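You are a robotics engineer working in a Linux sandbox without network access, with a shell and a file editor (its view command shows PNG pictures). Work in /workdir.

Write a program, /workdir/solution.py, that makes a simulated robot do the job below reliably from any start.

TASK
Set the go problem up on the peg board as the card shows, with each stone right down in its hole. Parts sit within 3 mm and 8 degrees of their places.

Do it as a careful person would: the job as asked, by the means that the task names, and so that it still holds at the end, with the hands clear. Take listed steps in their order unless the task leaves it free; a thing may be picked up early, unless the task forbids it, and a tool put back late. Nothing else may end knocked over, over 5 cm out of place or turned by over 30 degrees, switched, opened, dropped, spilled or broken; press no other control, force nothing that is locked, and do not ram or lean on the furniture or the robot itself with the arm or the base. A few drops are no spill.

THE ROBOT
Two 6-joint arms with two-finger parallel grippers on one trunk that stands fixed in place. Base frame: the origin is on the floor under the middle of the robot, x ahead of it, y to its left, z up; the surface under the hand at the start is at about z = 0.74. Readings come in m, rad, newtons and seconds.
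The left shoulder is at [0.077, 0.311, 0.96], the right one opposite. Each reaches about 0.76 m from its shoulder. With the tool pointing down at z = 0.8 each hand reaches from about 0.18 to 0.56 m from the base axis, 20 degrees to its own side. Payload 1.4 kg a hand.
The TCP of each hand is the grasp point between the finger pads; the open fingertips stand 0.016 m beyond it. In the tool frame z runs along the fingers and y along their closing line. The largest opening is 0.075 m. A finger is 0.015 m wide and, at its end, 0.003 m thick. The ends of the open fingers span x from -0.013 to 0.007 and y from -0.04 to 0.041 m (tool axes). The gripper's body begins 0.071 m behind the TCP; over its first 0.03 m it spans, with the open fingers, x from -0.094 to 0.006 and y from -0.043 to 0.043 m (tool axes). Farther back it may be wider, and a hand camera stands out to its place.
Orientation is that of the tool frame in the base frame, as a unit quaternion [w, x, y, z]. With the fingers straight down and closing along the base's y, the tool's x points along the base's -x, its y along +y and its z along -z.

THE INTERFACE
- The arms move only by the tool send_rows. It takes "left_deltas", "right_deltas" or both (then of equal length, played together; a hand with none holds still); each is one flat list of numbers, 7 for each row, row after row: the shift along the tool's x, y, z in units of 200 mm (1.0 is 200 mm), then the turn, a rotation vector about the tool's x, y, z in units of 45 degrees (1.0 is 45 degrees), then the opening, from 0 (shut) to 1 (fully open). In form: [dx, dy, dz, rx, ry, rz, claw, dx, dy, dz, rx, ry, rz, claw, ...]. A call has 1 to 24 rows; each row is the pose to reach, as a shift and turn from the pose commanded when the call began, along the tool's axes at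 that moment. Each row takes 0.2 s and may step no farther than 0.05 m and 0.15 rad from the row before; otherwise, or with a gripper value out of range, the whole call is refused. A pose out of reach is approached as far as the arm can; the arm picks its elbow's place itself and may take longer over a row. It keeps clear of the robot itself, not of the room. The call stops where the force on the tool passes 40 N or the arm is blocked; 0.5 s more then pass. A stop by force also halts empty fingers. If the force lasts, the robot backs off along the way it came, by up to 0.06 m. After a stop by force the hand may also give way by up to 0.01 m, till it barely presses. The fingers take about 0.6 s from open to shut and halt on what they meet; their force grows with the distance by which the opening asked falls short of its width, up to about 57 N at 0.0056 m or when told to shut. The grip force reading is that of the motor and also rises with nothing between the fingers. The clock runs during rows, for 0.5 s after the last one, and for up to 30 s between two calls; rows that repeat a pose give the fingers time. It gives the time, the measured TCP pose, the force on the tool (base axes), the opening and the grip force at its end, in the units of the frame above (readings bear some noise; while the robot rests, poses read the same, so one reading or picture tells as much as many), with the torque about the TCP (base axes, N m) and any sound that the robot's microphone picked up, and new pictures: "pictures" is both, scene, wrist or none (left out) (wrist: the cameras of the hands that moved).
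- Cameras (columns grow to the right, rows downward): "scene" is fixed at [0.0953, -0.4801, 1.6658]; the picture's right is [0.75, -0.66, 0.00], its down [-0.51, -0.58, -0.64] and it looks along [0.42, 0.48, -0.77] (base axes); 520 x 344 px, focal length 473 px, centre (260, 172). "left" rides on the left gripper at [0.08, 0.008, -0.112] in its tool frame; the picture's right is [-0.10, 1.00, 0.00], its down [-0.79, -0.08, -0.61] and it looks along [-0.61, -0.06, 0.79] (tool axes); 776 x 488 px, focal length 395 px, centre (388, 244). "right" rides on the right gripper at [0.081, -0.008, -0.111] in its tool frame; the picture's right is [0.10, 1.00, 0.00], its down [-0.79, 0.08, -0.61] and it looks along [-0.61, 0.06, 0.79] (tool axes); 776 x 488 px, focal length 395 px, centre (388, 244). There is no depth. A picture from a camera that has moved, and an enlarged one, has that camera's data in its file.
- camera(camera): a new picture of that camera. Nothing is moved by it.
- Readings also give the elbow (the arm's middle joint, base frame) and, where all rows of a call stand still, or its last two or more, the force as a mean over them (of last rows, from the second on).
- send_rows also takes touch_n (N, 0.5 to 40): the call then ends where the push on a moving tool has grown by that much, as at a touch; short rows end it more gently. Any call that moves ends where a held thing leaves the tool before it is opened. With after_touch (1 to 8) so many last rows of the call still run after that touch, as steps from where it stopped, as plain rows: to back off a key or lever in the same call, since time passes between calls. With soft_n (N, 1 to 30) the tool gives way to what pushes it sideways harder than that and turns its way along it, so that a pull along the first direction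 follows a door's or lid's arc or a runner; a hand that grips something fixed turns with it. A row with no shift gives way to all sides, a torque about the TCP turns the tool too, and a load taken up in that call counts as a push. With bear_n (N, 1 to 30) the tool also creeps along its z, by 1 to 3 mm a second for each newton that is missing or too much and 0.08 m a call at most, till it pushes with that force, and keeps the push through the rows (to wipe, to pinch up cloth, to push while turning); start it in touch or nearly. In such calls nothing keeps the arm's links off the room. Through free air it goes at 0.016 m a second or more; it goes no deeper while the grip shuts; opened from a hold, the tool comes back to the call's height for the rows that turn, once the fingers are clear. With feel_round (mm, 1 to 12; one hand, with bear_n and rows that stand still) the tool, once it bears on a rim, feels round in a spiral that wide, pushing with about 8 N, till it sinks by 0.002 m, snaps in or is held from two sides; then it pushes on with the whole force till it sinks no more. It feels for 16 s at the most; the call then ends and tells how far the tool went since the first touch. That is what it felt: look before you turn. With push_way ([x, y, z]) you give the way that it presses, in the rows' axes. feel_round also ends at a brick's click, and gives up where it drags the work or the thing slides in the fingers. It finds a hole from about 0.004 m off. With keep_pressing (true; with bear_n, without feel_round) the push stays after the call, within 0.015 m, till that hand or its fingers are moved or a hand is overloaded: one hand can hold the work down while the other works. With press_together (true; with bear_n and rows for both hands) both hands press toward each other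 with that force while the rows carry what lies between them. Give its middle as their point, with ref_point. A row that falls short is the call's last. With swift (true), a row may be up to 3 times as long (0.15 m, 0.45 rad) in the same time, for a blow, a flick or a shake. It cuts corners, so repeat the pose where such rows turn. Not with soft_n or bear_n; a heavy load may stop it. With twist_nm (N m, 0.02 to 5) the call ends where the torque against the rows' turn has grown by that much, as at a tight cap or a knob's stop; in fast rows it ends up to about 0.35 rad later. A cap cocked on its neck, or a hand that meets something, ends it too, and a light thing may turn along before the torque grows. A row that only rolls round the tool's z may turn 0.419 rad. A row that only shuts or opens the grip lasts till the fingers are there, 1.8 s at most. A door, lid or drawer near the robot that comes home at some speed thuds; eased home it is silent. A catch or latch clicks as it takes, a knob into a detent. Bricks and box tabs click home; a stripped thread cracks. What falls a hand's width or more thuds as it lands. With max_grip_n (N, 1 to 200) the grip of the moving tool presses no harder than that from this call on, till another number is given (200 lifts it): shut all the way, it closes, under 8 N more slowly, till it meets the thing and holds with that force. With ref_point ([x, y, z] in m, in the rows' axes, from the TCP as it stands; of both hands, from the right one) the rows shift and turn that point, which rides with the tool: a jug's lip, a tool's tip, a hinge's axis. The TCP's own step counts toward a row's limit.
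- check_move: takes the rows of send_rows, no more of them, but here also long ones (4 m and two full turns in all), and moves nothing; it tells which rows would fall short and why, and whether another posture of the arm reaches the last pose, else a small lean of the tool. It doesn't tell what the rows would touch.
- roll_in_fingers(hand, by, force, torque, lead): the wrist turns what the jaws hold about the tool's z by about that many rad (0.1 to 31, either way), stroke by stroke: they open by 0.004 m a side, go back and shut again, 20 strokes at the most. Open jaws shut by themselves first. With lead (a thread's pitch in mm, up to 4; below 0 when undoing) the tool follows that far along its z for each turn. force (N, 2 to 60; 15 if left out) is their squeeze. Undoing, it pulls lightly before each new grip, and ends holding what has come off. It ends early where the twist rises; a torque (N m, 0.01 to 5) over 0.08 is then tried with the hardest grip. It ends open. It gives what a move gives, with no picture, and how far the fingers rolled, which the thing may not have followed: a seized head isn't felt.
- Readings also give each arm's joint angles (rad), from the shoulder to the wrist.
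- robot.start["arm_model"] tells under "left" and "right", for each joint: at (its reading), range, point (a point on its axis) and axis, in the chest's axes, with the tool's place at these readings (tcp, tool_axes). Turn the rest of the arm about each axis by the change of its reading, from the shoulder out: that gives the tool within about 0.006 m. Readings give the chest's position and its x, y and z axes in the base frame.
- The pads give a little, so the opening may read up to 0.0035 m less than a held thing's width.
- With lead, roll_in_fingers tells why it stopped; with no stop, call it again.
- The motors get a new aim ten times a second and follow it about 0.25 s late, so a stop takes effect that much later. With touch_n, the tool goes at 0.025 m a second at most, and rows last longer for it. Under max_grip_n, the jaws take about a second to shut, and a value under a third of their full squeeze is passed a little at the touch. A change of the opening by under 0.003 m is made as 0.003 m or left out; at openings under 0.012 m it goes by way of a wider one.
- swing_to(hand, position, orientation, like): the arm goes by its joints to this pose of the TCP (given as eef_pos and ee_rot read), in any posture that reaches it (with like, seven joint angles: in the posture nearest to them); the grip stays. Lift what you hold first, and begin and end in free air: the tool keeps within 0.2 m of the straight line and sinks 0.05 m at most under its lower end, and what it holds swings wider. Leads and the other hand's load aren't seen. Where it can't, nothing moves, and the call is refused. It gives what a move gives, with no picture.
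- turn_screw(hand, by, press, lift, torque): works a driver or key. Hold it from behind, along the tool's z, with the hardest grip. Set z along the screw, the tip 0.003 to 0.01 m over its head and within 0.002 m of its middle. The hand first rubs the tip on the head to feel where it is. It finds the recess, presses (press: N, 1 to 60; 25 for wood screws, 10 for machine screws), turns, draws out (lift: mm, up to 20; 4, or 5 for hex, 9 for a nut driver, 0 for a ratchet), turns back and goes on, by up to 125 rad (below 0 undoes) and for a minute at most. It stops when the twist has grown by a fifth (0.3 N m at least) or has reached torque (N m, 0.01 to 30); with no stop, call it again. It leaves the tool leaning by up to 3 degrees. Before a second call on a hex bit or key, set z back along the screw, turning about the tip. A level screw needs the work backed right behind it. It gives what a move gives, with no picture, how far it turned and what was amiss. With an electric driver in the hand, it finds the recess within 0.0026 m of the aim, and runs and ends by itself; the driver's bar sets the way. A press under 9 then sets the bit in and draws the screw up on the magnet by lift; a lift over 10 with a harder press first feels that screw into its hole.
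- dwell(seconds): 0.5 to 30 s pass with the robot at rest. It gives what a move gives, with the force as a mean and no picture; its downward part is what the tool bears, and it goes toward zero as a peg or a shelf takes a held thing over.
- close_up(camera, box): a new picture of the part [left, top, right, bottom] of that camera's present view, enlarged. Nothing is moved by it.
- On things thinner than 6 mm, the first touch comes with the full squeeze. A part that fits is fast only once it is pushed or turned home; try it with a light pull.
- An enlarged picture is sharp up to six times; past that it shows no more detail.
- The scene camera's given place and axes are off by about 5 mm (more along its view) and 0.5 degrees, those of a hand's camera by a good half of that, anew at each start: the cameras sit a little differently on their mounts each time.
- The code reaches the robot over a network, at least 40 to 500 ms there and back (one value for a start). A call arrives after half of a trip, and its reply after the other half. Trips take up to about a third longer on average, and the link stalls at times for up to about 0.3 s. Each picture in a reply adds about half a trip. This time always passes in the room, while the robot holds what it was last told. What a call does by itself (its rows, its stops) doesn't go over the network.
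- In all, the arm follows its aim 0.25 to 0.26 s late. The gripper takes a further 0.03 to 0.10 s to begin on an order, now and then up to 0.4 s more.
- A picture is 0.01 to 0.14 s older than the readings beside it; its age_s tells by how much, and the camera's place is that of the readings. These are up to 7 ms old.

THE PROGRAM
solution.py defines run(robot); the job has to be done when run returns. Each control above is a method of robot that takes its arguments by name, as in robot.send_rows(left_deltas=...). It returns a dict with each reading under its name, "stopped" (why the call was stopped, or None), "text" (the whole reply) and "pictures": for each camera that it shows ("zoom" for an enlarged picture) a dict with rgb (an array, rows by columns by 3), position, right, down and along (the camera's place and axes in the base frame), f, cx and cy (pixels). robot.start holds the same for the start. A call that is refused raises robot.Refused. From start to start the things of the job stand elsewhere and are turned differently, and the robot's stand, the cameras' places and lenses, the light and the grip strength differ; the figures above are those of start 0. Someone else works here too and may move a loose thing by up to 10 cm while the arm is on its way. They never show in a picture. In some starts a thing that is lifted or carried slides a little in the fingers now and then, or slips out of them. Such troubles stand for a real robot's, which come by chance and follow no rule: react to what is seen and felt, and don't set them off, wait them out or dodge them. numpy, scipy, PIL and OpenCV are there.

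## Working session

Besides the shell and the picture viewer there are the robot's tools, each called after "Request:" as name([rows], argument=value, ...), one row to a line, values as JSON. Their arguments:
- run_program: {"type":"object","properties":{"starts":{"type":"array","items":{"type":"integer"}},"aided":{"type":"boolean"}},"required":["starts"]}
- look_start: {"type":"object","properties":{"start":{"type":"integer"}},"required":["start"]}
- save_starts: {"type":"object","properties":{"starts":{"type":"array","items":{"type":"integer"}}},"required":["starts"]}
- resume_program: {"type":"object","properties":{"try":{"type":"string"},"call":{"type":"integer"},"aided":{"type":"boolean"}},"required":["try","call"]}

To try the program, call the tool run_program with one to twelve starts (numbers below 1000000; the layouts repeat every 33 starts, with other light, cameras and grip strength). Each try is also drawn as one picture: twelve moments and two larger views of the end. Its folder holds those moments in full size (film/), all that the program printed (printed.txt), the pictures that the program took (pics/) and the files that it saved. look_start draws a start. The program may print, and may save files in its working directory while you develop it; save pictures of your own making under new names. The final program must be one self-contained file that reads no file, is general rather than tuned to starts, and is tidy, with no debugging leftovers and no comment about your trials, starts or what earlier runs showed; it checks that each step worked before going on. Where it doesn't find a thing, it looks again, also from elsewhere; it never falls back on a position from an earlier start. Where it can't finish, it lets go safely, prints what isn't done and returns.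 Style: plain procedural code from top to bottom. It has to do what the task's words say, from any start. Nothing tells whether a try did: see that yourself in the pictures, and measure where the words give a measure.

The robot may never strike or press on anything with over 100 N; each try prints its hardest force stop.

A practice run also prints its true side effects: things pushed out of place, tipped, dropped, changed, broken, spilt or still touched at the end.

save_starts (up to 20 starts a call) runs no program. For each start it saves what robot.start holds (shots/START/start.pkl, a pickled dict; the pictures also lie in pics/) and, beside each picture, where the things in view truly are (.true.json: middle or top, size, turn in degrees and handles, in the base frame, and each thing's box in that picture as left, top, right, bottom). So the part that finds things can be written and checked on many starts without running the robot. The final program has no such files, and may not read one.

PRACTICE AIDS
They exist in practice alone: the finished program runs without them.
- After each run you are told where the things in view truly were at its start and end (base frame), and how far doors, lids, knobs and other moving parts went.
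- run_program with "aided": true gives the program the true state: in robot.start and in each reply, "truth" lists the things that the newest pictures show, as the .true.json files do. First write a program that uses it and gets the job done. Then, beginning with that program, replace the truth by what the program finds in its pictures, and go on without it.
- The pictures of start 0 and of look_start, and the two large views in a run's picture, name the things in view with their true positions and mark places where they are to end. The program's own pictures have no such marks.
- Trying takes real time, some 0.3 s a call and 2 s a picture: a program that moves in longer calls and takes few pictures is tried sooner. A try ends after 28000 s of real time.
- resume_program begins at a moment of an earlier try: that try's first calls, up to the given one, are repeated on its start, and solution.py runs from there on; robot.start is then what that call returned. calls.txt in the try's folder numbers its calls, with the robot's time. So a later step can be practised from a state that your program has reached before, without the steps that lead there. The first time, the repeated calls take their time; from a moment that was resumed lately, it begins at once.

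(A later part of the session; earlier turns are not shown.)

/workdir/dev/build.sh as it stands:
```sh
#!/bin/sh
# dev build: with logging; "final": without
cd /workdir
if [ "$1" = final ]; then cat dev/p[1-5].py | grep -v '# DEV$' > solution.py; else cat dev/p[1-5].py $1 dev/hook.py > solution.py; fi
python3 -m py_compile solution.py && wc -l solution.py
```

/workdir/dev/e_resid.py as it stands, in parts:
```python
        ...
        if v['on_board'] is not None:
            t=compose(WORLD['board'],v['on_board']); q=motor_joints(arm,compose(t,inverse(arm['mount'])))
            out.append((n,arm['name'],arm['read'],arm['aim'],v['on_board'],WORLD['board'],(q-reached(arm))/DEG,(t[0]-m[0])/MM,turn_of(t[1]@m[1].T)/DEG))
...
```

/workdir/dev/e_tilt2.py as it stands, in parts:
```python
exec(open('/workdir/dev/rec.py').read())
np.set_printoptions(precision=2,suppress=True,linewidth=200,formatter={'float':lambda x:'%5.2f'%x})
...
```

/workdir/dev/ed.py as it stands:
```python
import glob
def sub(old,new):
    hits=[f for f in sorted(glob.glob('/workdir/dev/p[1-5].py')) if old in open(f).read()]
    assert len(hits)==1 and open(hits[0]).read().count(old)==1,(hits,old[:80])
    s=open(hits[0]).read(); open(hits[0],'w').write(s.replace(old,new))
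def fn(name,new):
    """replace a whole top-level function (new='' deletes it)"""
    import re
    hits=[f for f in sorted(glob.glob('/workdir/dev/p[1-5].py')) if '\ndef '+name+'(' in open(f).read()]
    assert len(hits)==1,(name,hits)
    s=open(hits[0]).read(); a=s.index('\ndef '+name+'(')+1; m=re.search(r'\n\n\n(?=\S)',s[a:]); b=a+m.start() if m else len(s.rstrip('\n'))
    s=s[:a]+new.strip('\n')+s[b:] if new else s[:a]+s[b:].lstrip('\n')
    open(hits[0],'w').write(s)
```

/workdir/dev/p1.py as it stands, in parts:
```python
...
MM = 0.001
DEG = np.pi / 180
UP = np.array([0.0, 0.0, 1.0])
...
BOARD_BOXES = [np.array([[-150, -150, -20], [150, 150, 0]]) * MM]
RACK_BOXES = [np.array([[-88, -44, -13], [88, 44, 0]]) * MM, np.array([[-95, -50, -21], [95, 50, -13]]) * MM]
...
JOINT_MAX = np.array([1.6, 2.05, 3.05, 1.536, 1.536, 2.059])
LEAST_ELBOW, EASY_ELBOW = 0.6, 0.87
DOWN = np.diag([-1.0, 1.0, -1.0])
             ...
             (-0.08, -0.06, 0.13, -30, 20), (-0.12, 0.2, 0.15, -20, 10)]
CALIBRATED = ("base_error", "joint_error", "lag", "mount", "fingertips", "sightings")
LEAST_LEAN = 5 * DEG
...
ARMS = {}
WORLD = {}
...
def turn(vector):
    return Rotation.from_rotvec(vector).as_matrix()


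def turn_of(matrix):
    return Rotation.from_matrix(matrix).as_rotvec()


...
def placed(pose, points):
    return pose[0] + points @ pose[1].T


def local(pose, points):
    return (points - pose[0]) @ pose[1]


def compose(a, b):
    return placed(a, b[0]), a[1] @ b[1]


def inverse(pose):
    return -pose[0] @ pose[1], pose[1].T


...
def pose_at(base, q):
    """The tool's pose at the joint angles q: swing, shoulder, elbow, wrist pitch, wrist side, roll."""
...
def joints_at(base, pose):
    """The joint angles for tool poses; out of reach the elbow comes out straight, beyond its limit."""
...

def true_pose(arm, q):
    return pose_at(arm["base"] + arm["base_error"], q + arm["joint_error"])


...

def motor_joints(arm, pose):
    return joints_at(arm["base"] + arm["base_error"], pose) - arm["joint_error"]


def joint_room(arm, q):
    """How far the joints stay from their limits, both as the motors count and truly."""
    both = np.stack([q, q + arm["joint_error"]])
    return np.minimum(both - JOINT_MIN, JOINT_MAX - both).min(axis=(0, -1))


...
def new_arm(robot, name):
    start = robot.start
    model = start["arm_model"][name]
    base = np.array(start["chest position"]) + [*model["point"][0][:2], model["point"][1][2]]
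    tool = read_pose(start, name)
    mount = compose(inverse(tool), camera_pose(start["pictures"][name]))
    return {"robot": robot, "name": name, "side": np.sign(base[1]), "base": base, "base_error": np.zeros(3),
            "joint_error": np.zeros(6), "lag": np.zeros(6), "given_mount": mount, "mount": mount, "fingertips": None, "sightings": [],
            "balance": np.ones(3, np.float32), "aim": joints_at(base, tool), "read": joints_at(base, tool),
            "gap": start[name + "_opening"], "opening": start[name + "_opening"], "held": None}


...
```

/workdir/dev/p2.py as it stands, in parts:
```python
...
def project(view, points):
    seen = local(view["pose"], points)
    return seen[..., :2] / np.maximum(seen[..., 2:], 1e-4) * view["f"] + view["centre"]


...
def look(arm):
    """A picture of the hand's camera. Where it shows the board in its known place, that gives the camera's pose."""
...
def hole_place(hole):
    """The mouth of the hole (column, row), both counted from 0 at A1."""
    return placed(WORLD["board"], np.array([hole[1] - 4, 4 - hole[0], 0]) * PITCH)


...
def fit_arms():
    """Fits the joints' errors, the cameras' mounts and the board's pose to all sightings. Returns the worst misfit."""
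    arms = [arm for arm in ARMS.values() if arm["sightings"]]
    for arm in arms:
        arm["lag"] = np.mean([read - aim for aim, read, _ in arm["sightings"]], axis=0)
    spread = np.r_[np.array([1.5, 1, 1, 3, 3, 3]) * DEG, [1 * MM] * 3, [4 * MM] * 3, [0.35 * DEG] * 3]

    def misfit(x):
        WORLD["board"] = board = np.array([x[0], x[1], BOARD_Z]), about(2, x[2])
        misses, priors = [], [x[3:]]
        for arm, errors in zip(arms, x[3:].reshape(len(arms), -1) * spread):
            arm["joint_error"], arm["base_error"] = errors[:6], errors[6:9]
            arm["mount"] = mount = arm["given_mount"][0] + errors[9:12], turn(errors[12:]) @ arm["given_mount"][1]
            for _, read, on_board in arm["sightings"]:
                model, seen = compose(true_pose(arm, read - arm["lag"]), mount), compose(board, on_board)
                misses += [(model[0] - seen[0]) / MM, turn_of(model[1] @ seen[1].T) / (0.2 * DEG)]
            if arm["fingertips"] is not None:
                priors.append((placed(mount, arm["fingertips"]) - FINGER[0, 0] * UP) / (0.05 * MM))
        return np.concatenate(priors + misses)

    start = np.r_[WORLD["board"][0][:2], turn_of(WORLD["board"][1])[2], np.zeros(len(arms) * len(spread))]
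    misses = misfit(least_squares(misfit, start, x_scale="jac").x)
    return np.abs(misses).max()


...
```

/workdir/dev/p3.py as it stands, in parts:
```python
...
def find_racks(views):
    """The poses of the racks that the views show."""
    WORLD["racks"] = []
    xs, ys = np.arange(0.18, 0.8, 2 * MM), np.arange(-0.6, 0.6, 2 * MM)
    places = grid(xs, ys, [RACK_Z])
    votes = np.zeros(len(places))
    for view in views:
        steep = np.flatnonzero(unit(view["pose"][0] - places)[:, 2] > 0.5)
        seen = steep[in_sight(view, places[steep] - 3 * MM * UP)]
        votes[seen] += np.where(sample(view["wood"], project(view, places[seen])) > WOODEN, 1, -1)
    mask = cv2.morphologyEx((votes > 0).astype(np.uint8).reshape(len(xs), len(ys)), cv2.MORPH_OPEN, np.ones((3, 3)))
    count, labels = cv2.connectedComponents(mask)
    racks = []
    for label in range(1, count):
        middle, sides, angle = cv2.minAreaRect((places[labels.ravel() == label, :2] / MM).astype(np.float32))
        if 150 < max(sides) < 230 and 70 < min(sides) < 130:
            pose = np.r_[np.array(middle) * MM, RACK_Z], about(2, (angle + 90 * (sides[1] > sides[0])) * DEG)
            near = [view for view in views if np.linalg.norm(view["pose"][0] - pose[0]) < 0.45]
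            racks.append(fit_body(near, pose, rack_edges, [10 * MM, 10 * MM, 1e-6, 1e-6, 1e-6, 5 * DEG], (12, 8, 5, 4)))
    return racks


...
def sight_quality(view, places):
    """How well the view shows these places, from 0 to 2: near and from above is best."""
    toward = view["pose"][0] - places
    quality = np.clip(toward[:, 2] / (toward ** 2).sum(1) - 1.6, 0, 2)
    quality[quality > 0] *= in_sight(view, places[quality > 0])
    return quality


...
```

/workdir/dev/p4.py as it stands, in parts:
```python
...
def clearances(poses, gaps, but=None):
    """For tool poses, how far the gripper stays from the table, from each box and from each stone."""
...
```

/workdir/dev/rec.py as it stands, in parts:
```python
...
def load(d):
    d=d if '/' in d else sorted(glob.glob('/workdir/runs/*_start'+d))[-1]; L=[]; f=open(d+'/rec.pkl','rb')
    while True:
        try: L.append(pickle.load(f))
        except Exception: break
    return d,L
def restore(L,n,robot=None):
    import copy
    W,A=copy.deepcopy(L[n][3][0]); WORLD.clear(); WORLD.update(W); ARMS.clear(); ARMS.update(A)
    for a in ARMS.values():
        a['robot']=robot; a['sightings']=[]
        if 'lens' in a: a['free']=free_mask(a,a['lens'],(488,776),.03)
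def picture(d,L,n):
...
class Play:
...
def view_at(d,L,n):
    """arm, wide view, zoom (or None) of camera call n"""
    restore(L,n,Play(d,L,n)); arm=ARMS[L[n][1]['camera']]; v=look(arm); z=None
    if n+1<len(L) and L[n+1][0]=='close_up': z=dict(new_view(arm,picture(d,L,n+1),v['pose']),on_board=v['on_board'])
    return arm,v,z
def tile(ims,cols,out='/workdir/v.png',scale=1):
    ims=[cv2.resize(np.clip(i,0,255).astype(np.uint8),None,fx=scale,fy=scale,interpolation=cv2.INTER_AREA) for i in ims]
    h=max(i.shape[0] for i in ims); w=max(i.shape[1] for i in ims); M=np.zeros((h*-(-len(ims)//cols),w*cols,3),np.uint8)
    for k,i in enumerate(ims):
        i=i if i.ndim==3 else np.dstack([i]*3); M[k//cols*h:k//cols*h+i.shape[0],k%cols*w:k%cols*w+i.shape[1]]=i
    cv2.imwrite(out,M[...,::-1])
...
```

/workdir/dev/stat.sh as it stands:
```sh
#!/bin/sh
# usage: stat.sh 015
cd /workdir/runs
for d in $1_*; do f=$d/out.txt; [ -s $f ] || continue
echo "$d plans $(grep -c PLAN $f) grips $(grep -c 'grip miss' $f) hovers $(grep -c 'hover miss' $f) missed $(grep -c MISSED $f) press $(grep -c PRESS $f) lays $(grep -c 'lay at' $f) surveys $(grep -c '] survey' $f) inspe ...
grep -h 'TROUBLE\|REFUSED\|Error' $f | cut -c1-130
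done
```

```bash
cd /workdir; cat > /tmp/e3.py <<'E'
exec(open('/workdir/dev/ed.py').read())
sub('CALIBRATED = ("base_error",','CALIBRATED = ("stand",')
sub('''LEAST_ELBOW, EASY_ELBOW''','''# How far the soft joints truly turn for each rad that their motors read.
JOINT_GAIN = np.array([1, 1.004, 0.9945, 0.99, 0.99, 1])
LEAST_ELBOW, EASY_ELBOW''')
fn('true_pose','''
def true_joints(arm, q):
    return q * JOINT_GAIN + arm["joint_error"]


def true_pose(arm, q):
    return compose(arm["stand"], pose_at(0, true_joints(arm, q)))
''')
fn('motor_joints','''
def motor_joints(arm, pose):
    return (joints_at(0, compose(inverse(arm["stand"]), pose)) - arm["joint_error"]) / JOINT_GAIN
''')
sub('np.stack([q, q + arm["joint_error"]])','np.stack([q, true_joints(arm, q)])')
sub('"base_error": np.zeros(3),','"stand": (base, np.eye(3)),')
sub('''[1 * MM] * 3, [4 * MM] * 3, [0.35 * DEG] * 3]''','''np.array([1, 1, 4]) * MM, [1.5 * DEG] * 2, [4 * MM] * 3, [0.35 * DEG] * 3]''')
sub('''            arm["joint_error"], arm["base_error"] = errors[:6], errors[6:9]
            arm["mount"] = mount = arm["given_mount"][0] + errors[9:12], turn(errors[12:]) @ arm["given_mount"][1]
''','''            arm["joint_error"], arm["stand"] = errors[:6], (arm["base"] + errors[6:9], turn([*errors[9:11], 0]))
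            arm["mount"] = mount = arm["given_mount"][0] + errors[11:14], turn(errors[14:]) @ arm["given_mount"][1]
''')
sub("Fits the joints' errors, the cameras' mounts and","Fits the errors of the joints, the arms' stands, the cameras' mounts and")
sub('''        middle, sides, angle = cv2.minAreaRect((places[labels.ravel() == label, :2] / MM).astype(np.float32))
        if 150 < max(sides) < 230 and 70 < min(sides) < 130:''','''        patch = places[labels.ravel() == label, :2]
        middle, sides, angle = cv2.minAreaRect((patch / MM).astype(np.float32))
        if 150 < max(sides) < 230 and 70 < min(sides) < 130 and 4 * len(patch) > 0.6 * sides[0] * sides[1]:''')
E
python3 /tmp/e3.py; python3 - <<'E'
s=open('/workdir/dev/rec.py').read()
s=s.replace("a['robot']=robot; a['sightings']=[]","a['robot']=robot; a['sightings']=[]\n        if 'stand' not in a: a['stand']=(a['base']+a['base_error'],np.eye(3)); a['joint_error']=a['joint_error']-(JOINT_GAIN-1)*a['read']")
open('/workdir/dev/rec.py','w').write(s)
E
python3 - <<'E'
exec(open('/workdir/dev/rec.py').read())
d,L=load('/workdir/runs/018_start180'); C=pickle.load(open('/tmp/cal_180.pkl','rb'))
restore(L,517)
for n,a in ARMS.items(): a['sightings']=[c[1:] for c in C if c[0]==n]
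t=time.time(); print(fit_arms(),WORLD['board'][0],time.time()-t); A={n:{k:a[k] for k in CALIBRATED} for n,a in ARMS.items()}; B=WORLD['board']
q=np.array([[.3,.5,1.4,.9,.2,.4]]); print(motor_joints(ARMS['left'],true_pose(ARMS['left'],q))-q)
views=[];ims=[]
for n in range(516,578):
    if L[n][0]=='camera':
        restore(L,n,Play(d,L,n)); WORLD['board']=B
        for k in A: ARMS[k].update(A[k])
        views.append(look(ARMS[L[n][1]['camera']]))
racks=find_racks(views); print([(r[0],turn_of(r[1])/DEG) for r in racks])
for v in views[:16]:
    if v['exact']: continue
    im=v['rgb'].copy()
    for pose,box in ((WORLD['board'],BOARD_BOXES[0]),(racks[0],RACK_BOXES[0])):
        c=placed(pose,np.array([[box[0,0],box[0,1],0],[box[1,0],box[0,1],0],[box[1,0],box[1,1],0],[box[0,0],box[1,1],0]]))
        P=np.concatenate([np.linspace(c[i],c[(i+1)%4],40) for i in range(4)]); P=P[local(v['pose'],P)[:,2]>.02]
        for p in project(v,P): 
            if abs(p).max()<3000: cv2.circle(im,(int(p[0]),int(p[1])),2,(255,0,0),-1)
    ims.append(im)
tile(ims,3,scale=.55)
E
```

```text
2.6547820247150686 [0.54  0.024 0.76 ] 0.2348620891571045
[[-0. -0.  0. -0. -0.  0.]]
[(array([ 0.531, -0.225,  0.761]), array([-0.   , -0.   ,  5.263])), (array([0.542, 0.26 , 0.761]), array([-0.   , -0.   ,  4.232]))]
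```

View /workdir/v.png

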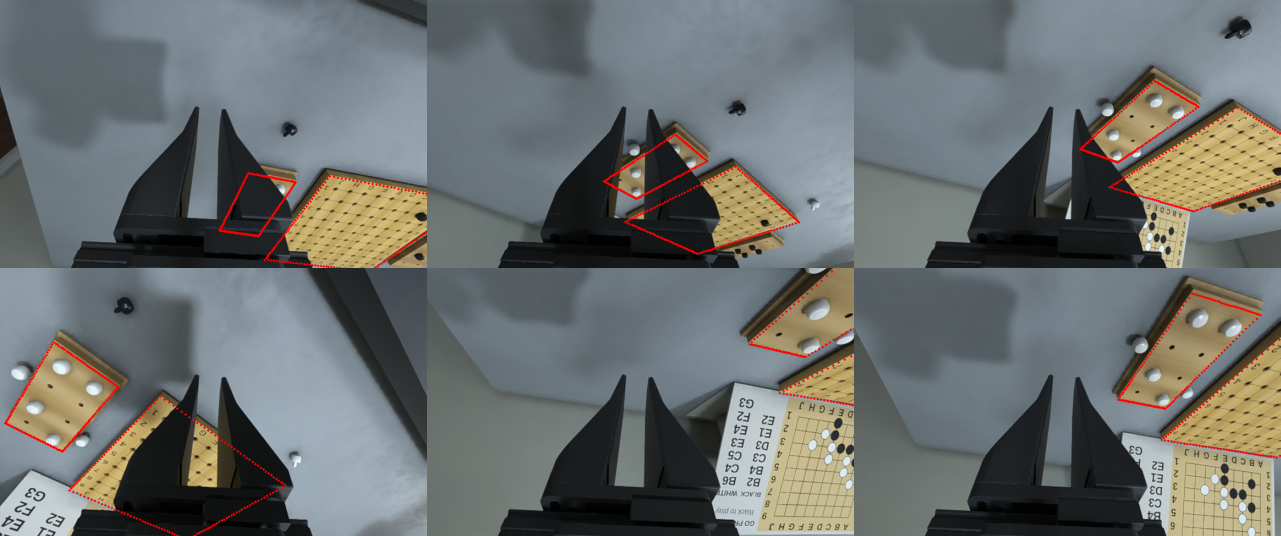

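```bash
cd /workdir; sh dev/build.sh; pkill -f 'free -m' ; free -m | head -2; df -h /workdir | tail -1
```

```text
1819 solution.py
               total        used        free      shared  buff/cache   available
Mem:            3984         384        2944          13         908        3600
/dev/vda        252G   11G   71G  13% /
```

Request:
run_program(starts=[198,203,207,210,213,217,220,225,229,230])

```text
start 198: the program ran to its end; ended at 1029 s after 579 calls; force stops 0; side effects: none; picture: runs/021_start198/film.png
truly, at the start (base frame, m): go board middle [0.524, -0.03, 0.75], turned -92.0 degrees; white go stone middle [0.455, -0.229, 0.762], turned 90.0 degrees; white go stone middle [0.499, -0.229, 0.762], turned 90.0 degrees; white stone rack middle [0.521, -0.251, 0.75], turned -90.0 degrees; black stone rack middle [0.56, 0.254, 0.75], turned -79.0 degrees
truly, at the end (base frame, m): go board middle [0.524, -0.03, 0.75], turned -92.0 degrees; white go stone middle [0.434, -0.057, 0.761], turned 180.0 degrees; white go stone middle [0.462, -0.089, 0.761], turned 13.0 degrees; white stone rack middle [0.521, -0.251, 0.75], turned -90.0 degrees; black stone rack middle [0.561, 0.254, 0.751], turned -79.0 degrees
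the problem is set up

start 203: the program ran to its end; ended at 1017 s after 563 calls; force stops 0; side effects: none; picture: runs/021_start203/film.png
truly, at the start (base frame, m): go board middle [0.509, -0.021, 0.75], turned -83.0 degrees; black go stone middle [0.431, 0.271, 0.762], turned 92.0 degrees; black go stone middle [0.432, 0.227, 0.762], turned 92.0 degrees; black go stone middle [0.475, 0.273, 0.762], turned 92.0 degrees; black go stone middle [0.487, 0.148, 0.747], turned 44.0 degrees; black go stone middle [0.519, 0.274, 0.762], turned 92.0 degrees; black go stone middle [0.52, 0.23, 0.762], turned 92.0 degrees; white go stone middle [0.456, -0.238, 0.762], turned 90.0 degrees; white go stone middle [0.424, -0.319, 0.752], turned 90.0 degrees; white go stone middle [0.5, -0.238, 0.762], turned 90.0 degrees; white go stone middle [0.5, -0.282, 0.762], turned 90.0 degrees; white go stone middle [0.544, -0.238, 0.762], turned 90.0 degrees; white go stone middle [0.544, -0.282, 0.762], turned 90.0 degrees; white go stone middle [0.588, -0.238, 0.762], turned 90.0 degrees; black stone rack middle [0.498, 0.252, 0.75], turned -88.0 degrees; white stone rack middle [0.522, -0.26, 0.75], turned -90.0 degrees
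truly, at the end (base frame, m): go board middle [0.509, -0.021, 0.75], turned -83.0 degrees; black go stone middle [0.447, 0.002, 0.761], turned 16.0 degrees; black go stone middle [0.443, 0.032, 0.761], turned 89.0 degrees; black go stone middle [0.391, -0.035, 0.761], turned -36.0 degrees; black go stone middle [0.41, 0.058, 0.761], turned -39.0 degrees; black go stone middle [0.42, -0.031, 0.761], turned -162.0 degrees; black go stone middle [0.469, 0.065, 0.761], turned 62.0 degrees; white go stone middle [0.473, 0.035, 0.761], turned 110.0 degrees; white go stone middle [0.529, 0.072, 0.761], turned 50.0 degrees; white go stone middle [0.503, 0.039, 0.761], turned -179.0 degrees; white go stone middle [0.423, -0.061, 0.761], turned -121.0 degrees; white go stone middle [0.45, -0.028, 0.761], turned 149.0 degrees; white go stone middle [0.456, -0.087, 0.761], turned 149.0 degrees; white go stone middle [0.48, -0.024, 0.761], turned 90.0 degrees; black stone rack middle [0.497, 0.252, 0.75], turned -88.0 degrees; white stone rack middle [0.522, -0.26, 0.75], turned -90.0 degrees
the problem is set up

start 207: the program ran to its end; ended at 981 s after 533 calls; force stops 0; side effects: none; picture: runs/021_start207/film.png
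truly, at the start (base frame, m): go board middle [0.533, -0.039, 0.75], turned -89.0 degrees; black go stone middle [0.448, 0.251, 0.762], turned 93.0 degrees; black go stone middle [0.45, 0.207, 0.762], turned 93.0 degrees; black go stone middle [0.492, 0.254, 0.762], turned 93.0 degrees; black go stone middle [0.494, 0.21, 0.762], turned 93.0 degrees; black go stone middle [0.535, 0.256, 0.762], turned 93.0 degrees; black go stone middle [0.538, 0.212, 0.762], turned 93.0 degrees; white go stone middle [0.454, -0.237, 0.762], turned 90.0 degrees; white go stone middle [0.433, -0.314, 0.752], turned -72.0 degrees; white go stone middle [0.498, -0.237, 0.762], turned 90.0 degrees; white go stone middle [0.499, -0.281, 0.762], turned 90.0 degrees; white go stone middle [0.542, -0.237, 0.762], turned 90.0 degrees; white go stone middle [0.543, -0.281, 0.762], turned 90.0 degrees; white go stone middle [0.586, -0.236, 0.762], turned 90.0 degrees; black stone rack middle [0.515, 0.233, 0.75], turned -87.0 degrees; white stone rack middle [0.52, -0.259, 0.75], turned -90.0 degrees
truly, at the end (base frame, m): go board middle [0.533, -0.039, 0.75], turned -89.0 degrees; black go stone middle [0.472, -0.01, 0.761], turned 58.0 degrees; black go stone middle [0.501, 0.051, 0.761], turned 170.0 degrees; black go stone middle [0.413, -0.042, 0.761], turned -9.0 degrees; black go stone middle [0.472, 0.02, 0.761], turned 103.0 degrees; black go stone middle [0.443, -0.041, 0.761], turned 94.0 degrees; black go stone middle [0.441, 0.049, 0.761], turned 50.0 degrees; white go stone middle [0.502, 0.021, 0.761], turned 103.0 degrees; white go stone middle [0.561, 0.052, 0.761], turned -98.0 degrees; white go stone middle [0.532, 0.022, 0.761], turned 141.0 degrees; white go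 stone middle [0.444, -0.071, 0.761], turned 93.0 degrees; white go stone middle [0.473, -0.04, 0.761], turned 8.0 degrees; white go stone middle [0.474, -0.1, 0.761], turned 92.0 degrees; white go stone middle [0.503, -0.039, 0.761], turned 107.0 degrees; white stone rack middle [0.52, -0.257, 0.75], turned -90.0 degrees; black stone rack middle [0.515, 0.233, 0.75], turned -87.0 degrees
the problem is set up

start 210: the program ran to its end; ended at 1173 s after 662 calls; force stops 0; side effects: none; picture: runs/021_start210/film.png
truly, at the start (base frame, m): go board middle [0.542, -0.006, 0.75], turned -89.0 degrees; black go stone middle [0.42, 0.255, 0.752], turned -100.0 degrees; black go stone middle [0.459, 0.197, 0.762], turned 95.0 degrees; black go stone middle [0.498, 0.245, 0.762], turned 95.0 degrees; black go stone middle [0.502, 0.201, 0.762], turned 95.0 degrees; black go stone middle [0.527, 0.338, 0.749], turned -156.0 degrees; black go stone middle [0.546, 0.205, 0.762], turned 95.0 degrees; white go stone middle [0.431, -0.245, 0.762], turned 95.0 degrees; white go stone middle [0.434, -0.289, 0.762], turned 95.0 degrees; white go stone middle [0.475, -0.242, 0.762], turned 95.0 degrees; white go stone middle [0.478, -0.286, 0.762], turned 95.0 degrees; white go stone middle [0.504, -0.187, 0.752], turned -86.0 degrees; white go stone middle [0.522, -0.282, 0.762], turned 95.0 degrees; white go stone middle [0.562, -0.235, 0.762], turned 95.0 degrees; white stone rack middle [0.498, -0.262, 0.75], turned -85.0 degrees; black stone rack middle [0.522, 0.225, 0.75], turned -85.0 degrees
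truly, at the end (base frame, m): go board middle [0.542, -0.006, 0.75], turned -89.0 degrees; black go stone middle [0.451, 0.083, 0.761], turned -72.0 degrees; black go stone middle [0.482, 0.024, 0.761], turned 59.0 degrees; black go stone middle [0.452, -0.007, 0.761], turned 21.0 degrees; black go stone middle [0.422, -0.007, 0.761], turned 21.0 degrees; black go stone middle [0.51, 0.084, 0.761], turned 129.0 degrees; black go stone middle [0.481, 0.054, 0.761], turned 112.0 degrees; white go stone middle [0.511, 0.054, 0.761], turned 110.0 degrees; white go stone middle [0.482, -0.066, 0.761], turned 149.0 degrees; white go stone middle [0.541, 0.055, 0.761], turned 118.0 degrees; white go stone middle [0.512, -0.006, 0.761], turned 35.0 degrees; white go stone middle [0.571, 0.085, 0.761], turned 113.0 degrees; white go stone middle [0.452, -0.037, 0.761], turned -2.0 degrees; white go stone middle [0.482, -0.006, 0.761], turned 110.0 degrees; white stone rack middle [0.498, -0.262, 0.75], turned -86.0 degrees; black stone rack middle [0.523, 0.225, 0.75], turned -85.0 degrees
the problem is set up

start 213: the program ran to its end; ended at 1264 s after 726 calls; force stops 0; side effects: none; picture: runs/021_start213/film.png
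truly, at the start (base frame, m): go board middle [0.539, -0.01, 0.75], turned -88.0 degrees; black go stone middle [0.457, 0.275, 0.752], turned -72.0 degrees; black go stone middle [0.437, 0.204, 0.752], turned 13.0 degrees; black go stone middle [0.535, 0.248, 0.762], turned 90.0 degrees; black go stone middle [0.535, 0.204, 0.762], turned 90.0 degrees; black go stone middle [0.579, 0.248, 0.762], turned 90.0 degrees; black go stone middle [0.579, 0.204, 0.762], turned 90.0 degrees; white go stone middle [0.445, -0.237, 0.762], turned 91.0 degrees; white go stone middle [0.446, -0.281, 0.762], turned 91.0 degrees; white go stone middle [0.508, -0.202, 0.752], turned 133.0 degrees; white go stone middle [0.502, -0.317, 0.752], turned -157.0 degrees; white go stone middle [0.56, -0.2, 0.752], turned 141.0 degrees; white go stone middle [0.534, -0.28, 0.762], turned 91.0 degrees; white go stone middle [0.577, -0.235, 0.762], turned 91.0 degrees; white stone rack middle [0.512, -0.258, 0.75], turned -89.0 degrees; black stone rack middle [0.557, 0.226, 0.75], turned -90.0 degrees
truly, at the end (base frame, m): go board middle [0.539, -0.01, 0.75], turned -88.0 degrees; black go stone middle [0.506, 0.079, 0.761], turned -52.0 degrees; black go stone middle [0.445, 0.076, 0.761], turned 10.0 degrees; black go stone middle [0.419, -0.015, 0.761], turned 59.0 degrees; black go stone middle [0.477, 0.048, 0.761], turned -179.0 degrees; black go stone middle [0.449, -0.013, 0.761], turned -151.0 degrees; black go stone middle [0.478, 0.018, 0.761], turned -1.0 degrees; white go stone middle [0.479, -0.012, 0.761], turned -120.0 degrees; white go stone middle [0.481, -0.072, 0.761], turned 180.0 degrees; white go stone middle [0.566, 0.081, 0.761], turned 150.0 degrees;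 white go stone middle [0.536, 0.05, 0.761], turned 145.0 degrees; white go stone middle [0.507, 0.049, 0.761], turned 103.0 degrees; white go stone middle [0.45, -0.044, 0.761], turned 105.0 degrees; white go stone middle [0.509, -0.011, 0.761], turned 135.0 degrees; white stone rack middle [0.512, -0.258, 0.75], turned -89.0 degrees; black stone rack middle [0.558, 0.227, 0.75], turned -90.0 degrees
the problem is set up

start 217: the program ran to its end; ended at 1445 s after 837 calls; force stops 1, the hardest at 48 N; side effects: none; picture: runs/021_start217/film.png
truly, at the start (base frame, m): go board middle [0.523, -0.018, 0.75], turned -92.0 degrees; black go stone middle [0.439, 0.27, 0.762], turned 89.0 degrees; black go stone middle [0.438, 0.226, 0.762], turned 89.0 degrees; black go stone middle [0.483, 0.269, 0.762], turned 89.0 degrees; black go stone middle [0.482, 0.225, 0.762], turned 89.0 degrees; black go stone middle [0.527, 0.268, 0.762], turned 89.0 degrees; black go stone middle [0.526, 0.224, 0.762], turned 89.0 degrees; white go stone middle [0.443, -0.263, 0.762], turned 105.0 degrees; white go stone middle [0.454, -0.306, 0.762], turned 105.0 degrees; white go stone middle [0.442, -0.206, 0.749], turned -5.0 degrees; white go stone middle [0.497, -0.294, 0.762], turned 105.0 degrees; white go stone middle [0.529, -0.203, 0.75], turned -138.0 degrees; white go stone middle [0.539, -0.282, 0.762], turned 105.0 degrees; white go stone middle [0.57, -0.228, 0.762], turned 105.0 degrees; black stone rack middle [0.505, 0.246, 0.75], turned -91.0 degrees; white stone rack middle [0.512, -0.267, 0.75], turned -75.0 degrees
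truly, at the end (base frame, m): go board middle [0.523, -0.018, 0.75], turned -92.0 degrees; black go stone middle [0.404, -0.014, 0.761], turned -48.0 degrees; black go stone middle [0.496, 0.073, 0.761], turned -33.0 degrees; black go stone middle [0.464, 0.015, 0.761], turned -64.0 degrees; black go stone middle [0.466, 0.044, 0.761], turned 153.0 degrees; black go stone middle [0.433, -0.014, 0.761], turned 10.0 degrees; black go stone middle [0.436, 0.076, 0.761], turned 33.0 degrees; white go stone middle [0.496, 0.044, 0.761], turned 133.0 degrees; white go stone middle [0.432, -0.044, 0.761], turned -69.0 degrees; white go stone middle [0.461, -0.075, 0.761], turned -66.0 degrees; white go stone middle [0.494, -0.016, 0.761], turned 81.0 degrees; white go stone middle [0.557, 0.071, 0.761], turned 60.0 degrees; white go stone middle [0.463, -0.015, 0.761], turned 141.0 degrees; white go stone middle [0.525, 0.042, 0.761], turned 76.0 degrees; white stone rack middle [0.514, -0.266, 0.75], turned -74.0 degrees; black stone rack middle [0.505, 0.247, 0.75], turned -91.0 degrees
a white stone is not where it was
the right arm stopped: stopped in row 20 (right hand): the force on the tool passed its limit at 48 N (the readings are from after the stop); the commanded pose is now the measured one
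the problem is set up

start 220: the program ran to its end; ended at 966 s after 604 calls; force stops 0; side effects: none; picture: runs/021_start220/film.png
truly, at the start (base frame, m): go board middle [0.56, 0.09, 0.75], turned -88.0 degrees; black go stone middle [0.504, 0.34, 0.762], turned 89.0 degrees; black go stone middle [0.503, 0.296, 0.762], turned 89.0 degrees; black go stone middle [0.541, 0.371, 0.752], turned 72.0 degrees; black go stone middle [0.547, 0.294, 0.762], turned 89.0 degrees; black go stone middle [0.592, 0.337, 0.762], turned 89.0 degrees; black go stone middle [0.591, 0.293, 0.762], turned 89.0 degrees; white go stone middle [0.495, -0.145, 0.762], turned 94.0 degrees; white go stone middle [0.498, -0.189, 0.762], turned 94.0 degrees; white go stone middle [0.539, -0.142, 0.762], turned 94.0 degrees; white go stone middle [0.542, -0.185, 0.762], turned 94.0 degrees; white go stone middle [0.583, -0.138, 0.762], turned 94.0 degrees; white go stone middle [0.586, -0.182, 0.762], turned 94.0 degrees; white go stone middle [0.627, -0.135, 0.762], turned 94.0 degrees; black stone rack middle [0.569, 0.316, 0.75], turned -91.0 degrees; white stone rack middle [0.562, -0.162, 0.75], turned -86.0 degrees
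truly, at the end (base frame, m): go board middle [0.56, 0.09, 0.75], turned -88.0 degrees; black go stone middle [0.44, 0.086, 0.761], turned 153.0 degrees; black go stone middle [0.526, 0.179, 0.761], turned -80.0 degrees; black go stone middle [0.467, 0.177, 0.761], turned 8.0 degrees; black go stone middle [0.498, 0.148, 0.761], turned 93.0 degrees; black go stone middle [0.47, 0.087, 0.761], turned 54.0 degrees; black go stone middle [0.499, 0.118, 0.761], turned 2.0 degrees; white go stone middle [0.587, 0.181, 0.761], turned 150.0 degrees; white go stone middle [0.53, 0.089, 0.761], turned 179.0 degrees; white go stone middle [0.528, 0.149, 0.761], turned -84.0 degrees; white go stone middle [0.471, 0.057, 0.761], turned 15.0 degrees; white go stone middle [0.558, 0.15, 0.761], turned 169.0 degrees; white go stone middle [0.502, 0.028, 0.761], turned 150.0 degrees; white go stone middle [0.5, 0.088, 0.761], turned 98.0 degrees; black stone rack middle [0.57, 0.317, 0.75], turned -91.0 degrees
the problem is set up

start 225: the program ran to its end; ended at 1458 s after 674 calls; force stops 0; side effects: none; picture: runs/021_start225/film.png
truly, at the start (base frame, m): go board middle [0.539, 0.024, 0.75], turned -89.0 degrees; black go stone middle [0.465, 0.291, 0.762], turned 86.0 degrees; black go stone middle [0.429, 0.271, 0.75], turned 40.0 degrees; black go stone middle [0.509, 0.288, 0.762], turned 86.0 degrees; black go stone middle [0.506, 0.244, 0.762], turned 86.0 degrees; black go stone middle [0.553, 0.285, 0.762], turned 86.0 degrees; black go stone middle [0.571, 0.197, 0.752], turned -57.0 degrees; white go stone middle [0.462, -0.19, 0.762], turned 92.0 degrees; white go stone middle [0.426, -0.249, 0.752], turned -49.0 degrees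; white go stone middle [0.506, -0.189, 0.762], turned 92.0 degrees; white go stone middle [0.507, -0.233, 0.762], turned 92.0 degrees; white go stone middle [0.55, -0.188, 0.762], turned 92.0 degrees; white go stone middle [0.551, -0.231, 0.762], turned 92.0 degrees; white go stone middle [0.594, -0.186, 0.762], turned 92.0 degrees; black stone rack middle [0.53, 0.265, 0.75], turned -94.0 degrees; white stone rack middle [0.529, -0.21, 0.75], turned -88.0 degrees
truly, at the end (base frame, m): go board middle [0.539, 0.024, 0.75], turned -89.0 degrees; black go stone middle [0.419, 0.022, 0.761], turned -27.0 degrees; black go stone middle [0.507, 0.114, 0.761], turned -110.0 degrees; black go stone middle [0.478, 0.053, 0.761], turned -53.0 degrees; black go stone middle [0.478, 0.083, 0.761], turned -36.0 degrees; black go stone middle [0.449, 0.023, 0.761], turned 31.0 degrees; black go stone middle [0.447, 0.112, 0.761], turned -58.0 degrees; white go stone middle [0.508, 0.084, 0.761], turned 36.0 degrees; white go stone middle [0.567, 0.115, 0.761], turned 100.0 degrees; white go stone middle [0.538, 0.085, 0.761], turned 71.0 degrees; white go stone middle [0.449, -0.007, 0.761], turned 126.0 degrees; white go stone middle [0.479, 0.023, 0.761], turned -173.0 degrees; white go stone middle [0.48, -0.037, 0.761], turned 119.0 degrees; white go stone middle [0.509, 0.024, 0.761], turned 112.0 degrees; black stone rack middle [0.531, 0.264, 0.75], turned -94.0 degrees; white stone rack middle [0.528, -0.21, 0.75], turned -88.0 degrees
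the problem is set up

start 229: the program ran to its end; ended at 1438 s after 755 calls; force stops 0; side effects: none; picture: runs/021_start229/film.png
truly, at the start (base frame, m): go board middle [0.574, 0.024, 0.75], turned -88.0 degrees; black go stone middle [0.52, 0.377, 0.749], turned -27.0 degrees; black go stone middle [0.485, 0.26, 0.762], turned 79.0 degrees; black go stone middle [0.537, 0.294, 0.762], turned 79.0 degrees; black go stone middle [0.528, 0.251, 0.762], turned 79.0 degrees; black go stone middle [0.571, 0.243, 0.762], turned 79.0 degrees; white go stone middle [0.51, -0.191, 0.762], turned 92.0 degrees; white go stone middle [0.512, -0.235, 0.762], turned 92.0 degrees; white go stone middle [0.546, -0.146, 0.752], turned -157.0 degrees; white go stone middle [0.556, -0.233, 0.762], turned 92.0 degrees; white go stone middle [0.598, -0.188, 0.762], turned 92.0 degrees; white go stone middle [0.6, -0.232, 0.762], turned 92.0 degrees; white go stone middle [0.642, -0.186, 0.762], turned 92.0 degrees
truly, at the end (base frame, m): go board middle [0.574, 0.024, 0.75], turned -88.0 degrees; black go stone middle [0.48, 0.111, 0.761], turned 130.0 degrees; black go stone middle [0.541, 0.113, 0.761], turned 95.0 degrees; black go stone middle [0.454, 0.02, 0.761], turned 138.0 degrees; black go stone middle [0.513, 0.051, 0.761], turned -18.0 degrees; black go stone middle [0.484, 0.021, 0.761], turned 99.0 degrees; black go stone middle [0.512, 0.082, 0.761], turned 116.0 degrees; white go stone middle [0.542, 0.083, 0.761], turned 93.0 degrees; white go stone middle [0.543, 0.022, 0.761], turned 132.0 degrees; white go stone middle [0.601, 0.115, 0.761], turned 59.0 degrees; white go stone middle [0.484, -0.009, 0.761], turned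 -140.0 degrees; white go stone middle [0.572, 0.083, 0.761], turned 71.0 degrees; white go stone middle [0.516, -0.038, 0.761], turned 151.0 degrees; white go stone middle [0.513, 0.022, 0.761], turned 71.0 degrees; black stone rack middle [0.554, 0.269, 0.75], turned -101.0 degrees
the problem is set up

start 230: the program ran to its end; ended at 1319 s after 794 calls; force stops 0; side effects: none; picture: runs/021_start230/film.png
truly, at the start (base frame, m): go board middle [0.526, 0.019, 0.75], turned -91.0 degrees; black go stone middle [0.474, 0.302, 0.762], turned 81.0 degrees; black go stone middle [0.467, 0.259, 0.762], turned 81.0 degrees; black go stone middle [0.517, 0.296, 0.762], turned 81.0 degrees; black go stone middle [0.511, 0.252, 0.762], turned 81.0 degrees; black go stone middle [0.561, 0.289, 0.762], turned 81.0 degrees; black go stone middle [0.538, 0.185, 0.752], turned 128.0 degrees; white go stone middle [0.456, -0.188, 0.762], turned 90.0 degrees; white go stone middle [0.398, -0.245, 0.752], turned 12.0 degrees; white go stone middle [0.515, -0.14, 0.752], turned -121.0 degrees; white go stone middle [0.518, -0.264, 0.752], turned 75.0 degrees; white go stone middle [0.544, -0.188, 0.762], turned 90.0 degrees; white go stone middle [0.544, -0.232, 0.762], turned 90.0 degrees; white go stone middle [0.588, -0.188, 0.762], turned 90.0 degrees; black stone rack middle [0.536, 0.271, 0.75], turned -99.0 degrees; white stone rack middle [0.522, -0.21, 0.75], turned -90.0 degrees
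truly, at the end (base frame, m): go board middle [0.526, 0.019, 0.75], turned -91.0 degrees; black go stone middle [0.406, 0.02, 0.761], turned 30.0 degrees; black go stone middle [0.467, 0.08, 0.761], turned 35.0 degrees; black go stone middle [0.466, 0.05, 0.761], turned -18.0 degrees; black go stone middle [0.497, 0.109, 0.761], turned 43.0 degrees; black go stone middle [0.436, 0.02, 0.761], turned 140.0 degrees; black go stone middle [0.437, 0.11, 0.761], turned 82.0 degrees; white go stone middle [0.465, 0.019, 0.761], turned 170.0 degrees; white go stone middle [0.557, 0.109, 0.761], turned -85.0 degrees; white go stone middle [0.496, 0.079, 0.761], turned 4.0 degrees; white go stone middle [0.527, 0.079, 0.761], turned -2.0 degrees; white go stone middle [0.496, 0.02, 0.761], turned 44.0 degrees; white go stone middle [0.465, -0.04, 0.761], turned 81.0 degrees; white go stone middle [0.435, -0.01, 0.761], turned 95.0 degrees; black stone rack middle [0.536, 0.271, 0.75], turned -99.0 degrees; white stone rack middle [0.522, -0.21, 0.75], turned -90.0 degrees
the problem is set up
```

```bash
cd /workdir; sh dev/stat.sh 021; grep -n 'TROUBLE' -B22 runs/021_start217/out.txt | cut -c1-230
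```

```text
021_start198 plans 15 grips 15 hovers 30 missed 0 press 0 lays 2 surveys 2 inspects 3 notexact 0 troubles 0 seat 0.7 0.7 
021_start203 plans 14 grips 18 hovers 28 missed 0 press 0 lays 1 surveys 2 inspects 3 notexact 0 troubles 0 seat 0.6 0.7 
021_start207 plans 13 grips 14 hovers 35 missed 0 press 0 lays 0 surveys 2 inspects 1 notexact 0 troubles 0 seat 0.7 0.9 
021_start210 plans 16 grips 19 hovers 32 missed 0 press 0 lays 3 surveys 2 inspects 7 notexact 0 troubles 0 seat 0.6 0.6 
021_start213 plans 17 grips 24 hovers 35 missed 0 press 0 lays 3 surveys 2 inspects 8 notexact 0 troubles 0 seat 0.7 0.7 
021_start217 plans 17 grips 21 hovers 43 missed 0 press 0 lays 2 surveys 4 inspects 7 notexact 0 troubles 2 seat 0.8 1.4 
[303 #141] TROUBLE a white stone is not where it was
[499 #240] TROUBLE the right arm stopped: stopped in row 20 (right hand): the force on the tool passed its limit at 48 N (the read
021_start220 plans 15 grips 19 hovers 42 missed 0 press 0 lays 0 surveys 2 inspects 1 notexact 0 troubles 0 seat 0.8 0.9 
021_start225 plans 17 grips 22 hovers 35 missed 0 press 0 lays 3 surveys 2 inspects 6 notexact 0 troubles 0 seat 0.7 0.8 
021_start229 plans 18 grips 28 hovers 49 missed 0 press 0 lays 3 surveys 2 inspects 5 notexact 0 troubles 0 seat 1.0 1.0 
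021_start230 plans 21 grips 23 hovers 35 missed 0 press 0 lays 7 surveys 2 inspects 11 notexact 0 troubles 0 seat 0.8 1.6 
1-[37 #20] left misfit 1.3 9 joint [-0.     0.047  0.507 -0.655  1.064  0.388] tips True [ 0.533 -0.012  0.76 ]
2-[78 #39] right misfit 1.3 8 joint [-0.31  -0.138  0.877  1.01  -2.244 -1.321] tips True [ 0.525 -0.025  0.76 ]
3-[92 #46] stones  racks 0
4-[104 #51] board off [-0.157  0.229  0.498 -0.081  0.299  0.113]
5-[243 #114] look_round 25
6-[243 #114] survey 0 racks [array([ 0.511, -0.274,  0.761]), array([0.512, 0.24 , 0.761])] known 11 open [array([ 0.528, -0.206]), array([ 0.44 , -0.208])]
7-[274 #127] inspect [ 0.528 -0.206  0.753] -> white [ 0.528 -0.206  0.749] tilt 99 match 0.45 pics/156_zoom.png
8-[296 #138] inspect [ 0.44  -0.208  0.753] -> white [ 0.442 -0.208  0.748] tilt 90 match 0.46 pics/168_zoom.png
9-[296 #138] stones bR bR bR bR bR bR wR wR wR wR wR w99 w90 racks 2
10-[296 #138] PLAN white [ 0.442 -0.208  0.749] tilt 90 -> B6 right cost 2.03 lean [92.5  0. ] gap 26
11-[303 #141] refind white match -0.17 size 166 off [11.763  8.201  9.474] dz 9.5 axis 2.7 B pics/172_zoom.png
12:[303 #141] TROUBLE a white stone is not where it was
13-[303 #141] stones bR bR bR bR bR bR wR wR wR wR wR w99 racks 2
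14-[311 #145] board off [0.672 0.287 0.455 0.483 0.117 0.353]
15-[431 #208] look_round 26
16-[431 #208] survey 0 racks [array([ 0.512, -0.274,  0.761]), array([0.511, 0.238, 0.761])] known 11 open [array([ 0.366, -0.18 ]), array([ 0.528, -0.212]), array([0.726, 0.078]), array([ 0.738, -0.278]), array([ 0.764, -0.286]),
17-[460 #220] inspect [ 0.366 -0.18   0.753] -> white [ 0.365 -0.181  0.749] tilt 90 match 0.45 pics/258_zoom.png
18-[477 #230] inspect [ 0.528 -0.212  0.753] -> white [ 0.527 -0.207  0.75 ] tilt 99 match 0.47 pics/269_zoom.png
19-[477 #230] stones bR bR bR bR bR bR wR wR wR wR wR w90 w99 racks 2
20-[477 #230] PLAN white [ 0.365 -0.181  0.749] tilt 90 -> B6 right cost 2.69 lean [-92.5   0. ] gap 22
21-[484 #233] refind white match 0.42 size 169 off [ 0.523  0.12  -0.988] dz -1.0 axis 0.3 B pics/272_zoom.png
22-[490 #236] refind white match 0.37 size 154 off [-3.688 -0.58  -6.282] dz -0.5 axis 0.4 B pics/275_zoom.png
23-[490 #236] grip miss [-1.159 -1.229 15.759] z -15.8 lag [-2.165  0.294  9.237]
24-[498 #238] SHORT stopped in row 20 (right hand): the force on the tool passed its limit at 48 N (the readings are from after the stop); the commanded pose is now the measured one [] [-0.59  -3.68  -0.796  4.589  1.329  0.56 ]
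25:[499 #240] TROUBLE the right arm stopped: stopped in row 20 (right hand): the force on the tool passed its limit at 48 N (the readings are from after the stop); the commanded pose is now the measured one
```

View /workdir/runs/021_start198/film.png

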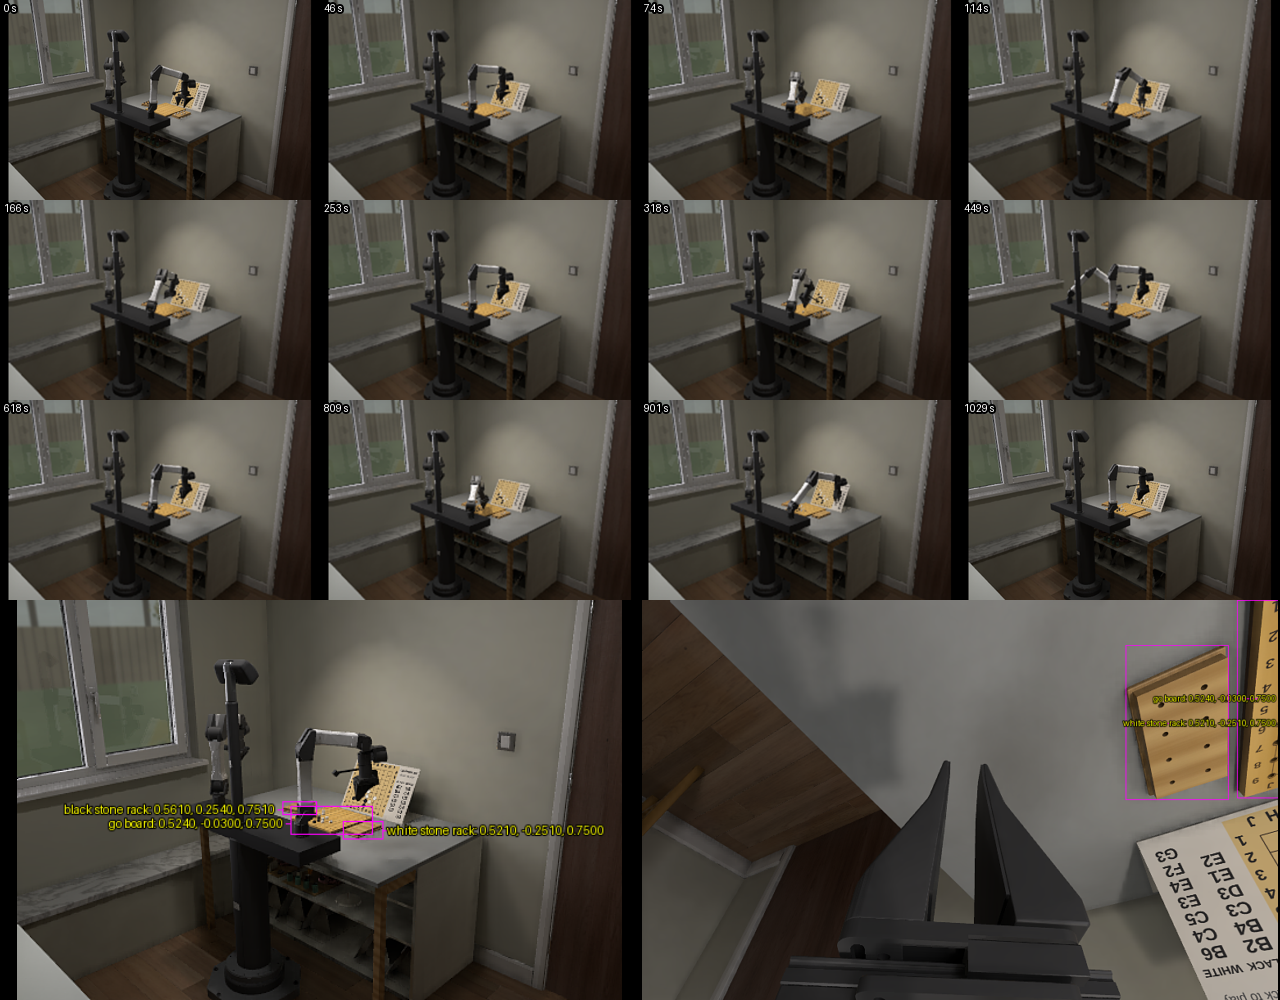

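```bash
cd /workdir; python3 - <<'E'
exec(open('/workdir/dev/rec.py').read())
d='/workdir/runs/021_start217/pics/'
ims=[cv2.imread(glob.glob(d+'%d_*.png'%k)[0])[...,::-1] for k in (271,272,274,275)]
d,L=load('/workdir/runs/021_start198')
best=[]
for n in range(len(L)-70,len(L)):
    if L[n][0]=='camera':
        arm,v,z=view_at(d,L,n); P=np.array([hole_place(h) for h in WORLD['wanted']]); best.append((sight_quality(v,P+.008*UP).sum(),n,v['rgb']))
best.sort(key=lambda b:-b[0]); ims+=[b[2] for b in best[:2]]; print([b[:2] for b in best[:2]])
tile(ims,2,scale=.8)
d,L=load('/workdir/runs/021_start217')
for n in range(231,241):
    if L[n][0] in('send_rows','swing_to'): r=L[n][2]; print(n,L[n][3][1][-3:],r['right_eef_pos'],r['right_force'],r['right_opening'])
restore(L,234); arm=ARMS['right']; st=[s for s in WORLD['stones'] if not s['seated']][0]; print(st['pose'],WORLD['board'])
p=true_pose(arm,arm['aim'][None]); print(p, clearances(p,.022,st).ravel()/MM)
E
```

```text
[(np.float64(19.61050864990572), 571), (np.float64(15.132165392569203), 510)]
231 ['pick', 'travel', 'send'] [0.3638, -0.1737, 0.8106] [-1.3, -0.5, 0.1] 0.0224
234 ['pick', 'come_down', 'send'] [0.3618, -0.1725, 0.7709] [-0.5, -9.5, 29.2] 0.022
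237 ['pick', 'move', 'send'] [0.3651, -0.1714, 0.8098] [0.9, 0.1, -2.6] 0.0224
238 ['pick', 'come_down', 'send'] [0.3615, -0.1723, 0.7763] [0.3, -1.3, 6.0] 0.0224
239 ['come_down', 'send', 'start_afresh'] [0.3616, -0.1727, 0.7768] [0.6, 0.4, 1.5] 0.0224
240 ['come_down', 'send', 'start_afresh'] [0.3622, -0.1723, 0.777] [-0.6, -0.2, 0.4] 0.0224
(array([ 0.365, -0.181,  0.749]), array([[-0.001, -0.928, -0.373],
       [ 0.003, -0.373,  0.928],
       [-1.   ,  0.   ,  0.003]])) (array([ 0.525, -0.025,  0.76 ]), array([[ 0.999,  0.05 ,  0.   ],
       [-0.05 ,  0.999,  0.   ],
       [ 0.   ,  0.   ,  1.   ]]))
(array([[ 0.365, -0.181,  0.811]]), array([[[-0.373,  0.928, -0.017],
        [ 0.927,  0.373,  0.043],
        [ 0.047, -0.   , -0.999]]])) [ 55.     98.818 331.484 158.356  35.649 302.33   79.503  84.702 327.037 327.037  82.197  99.588]
```

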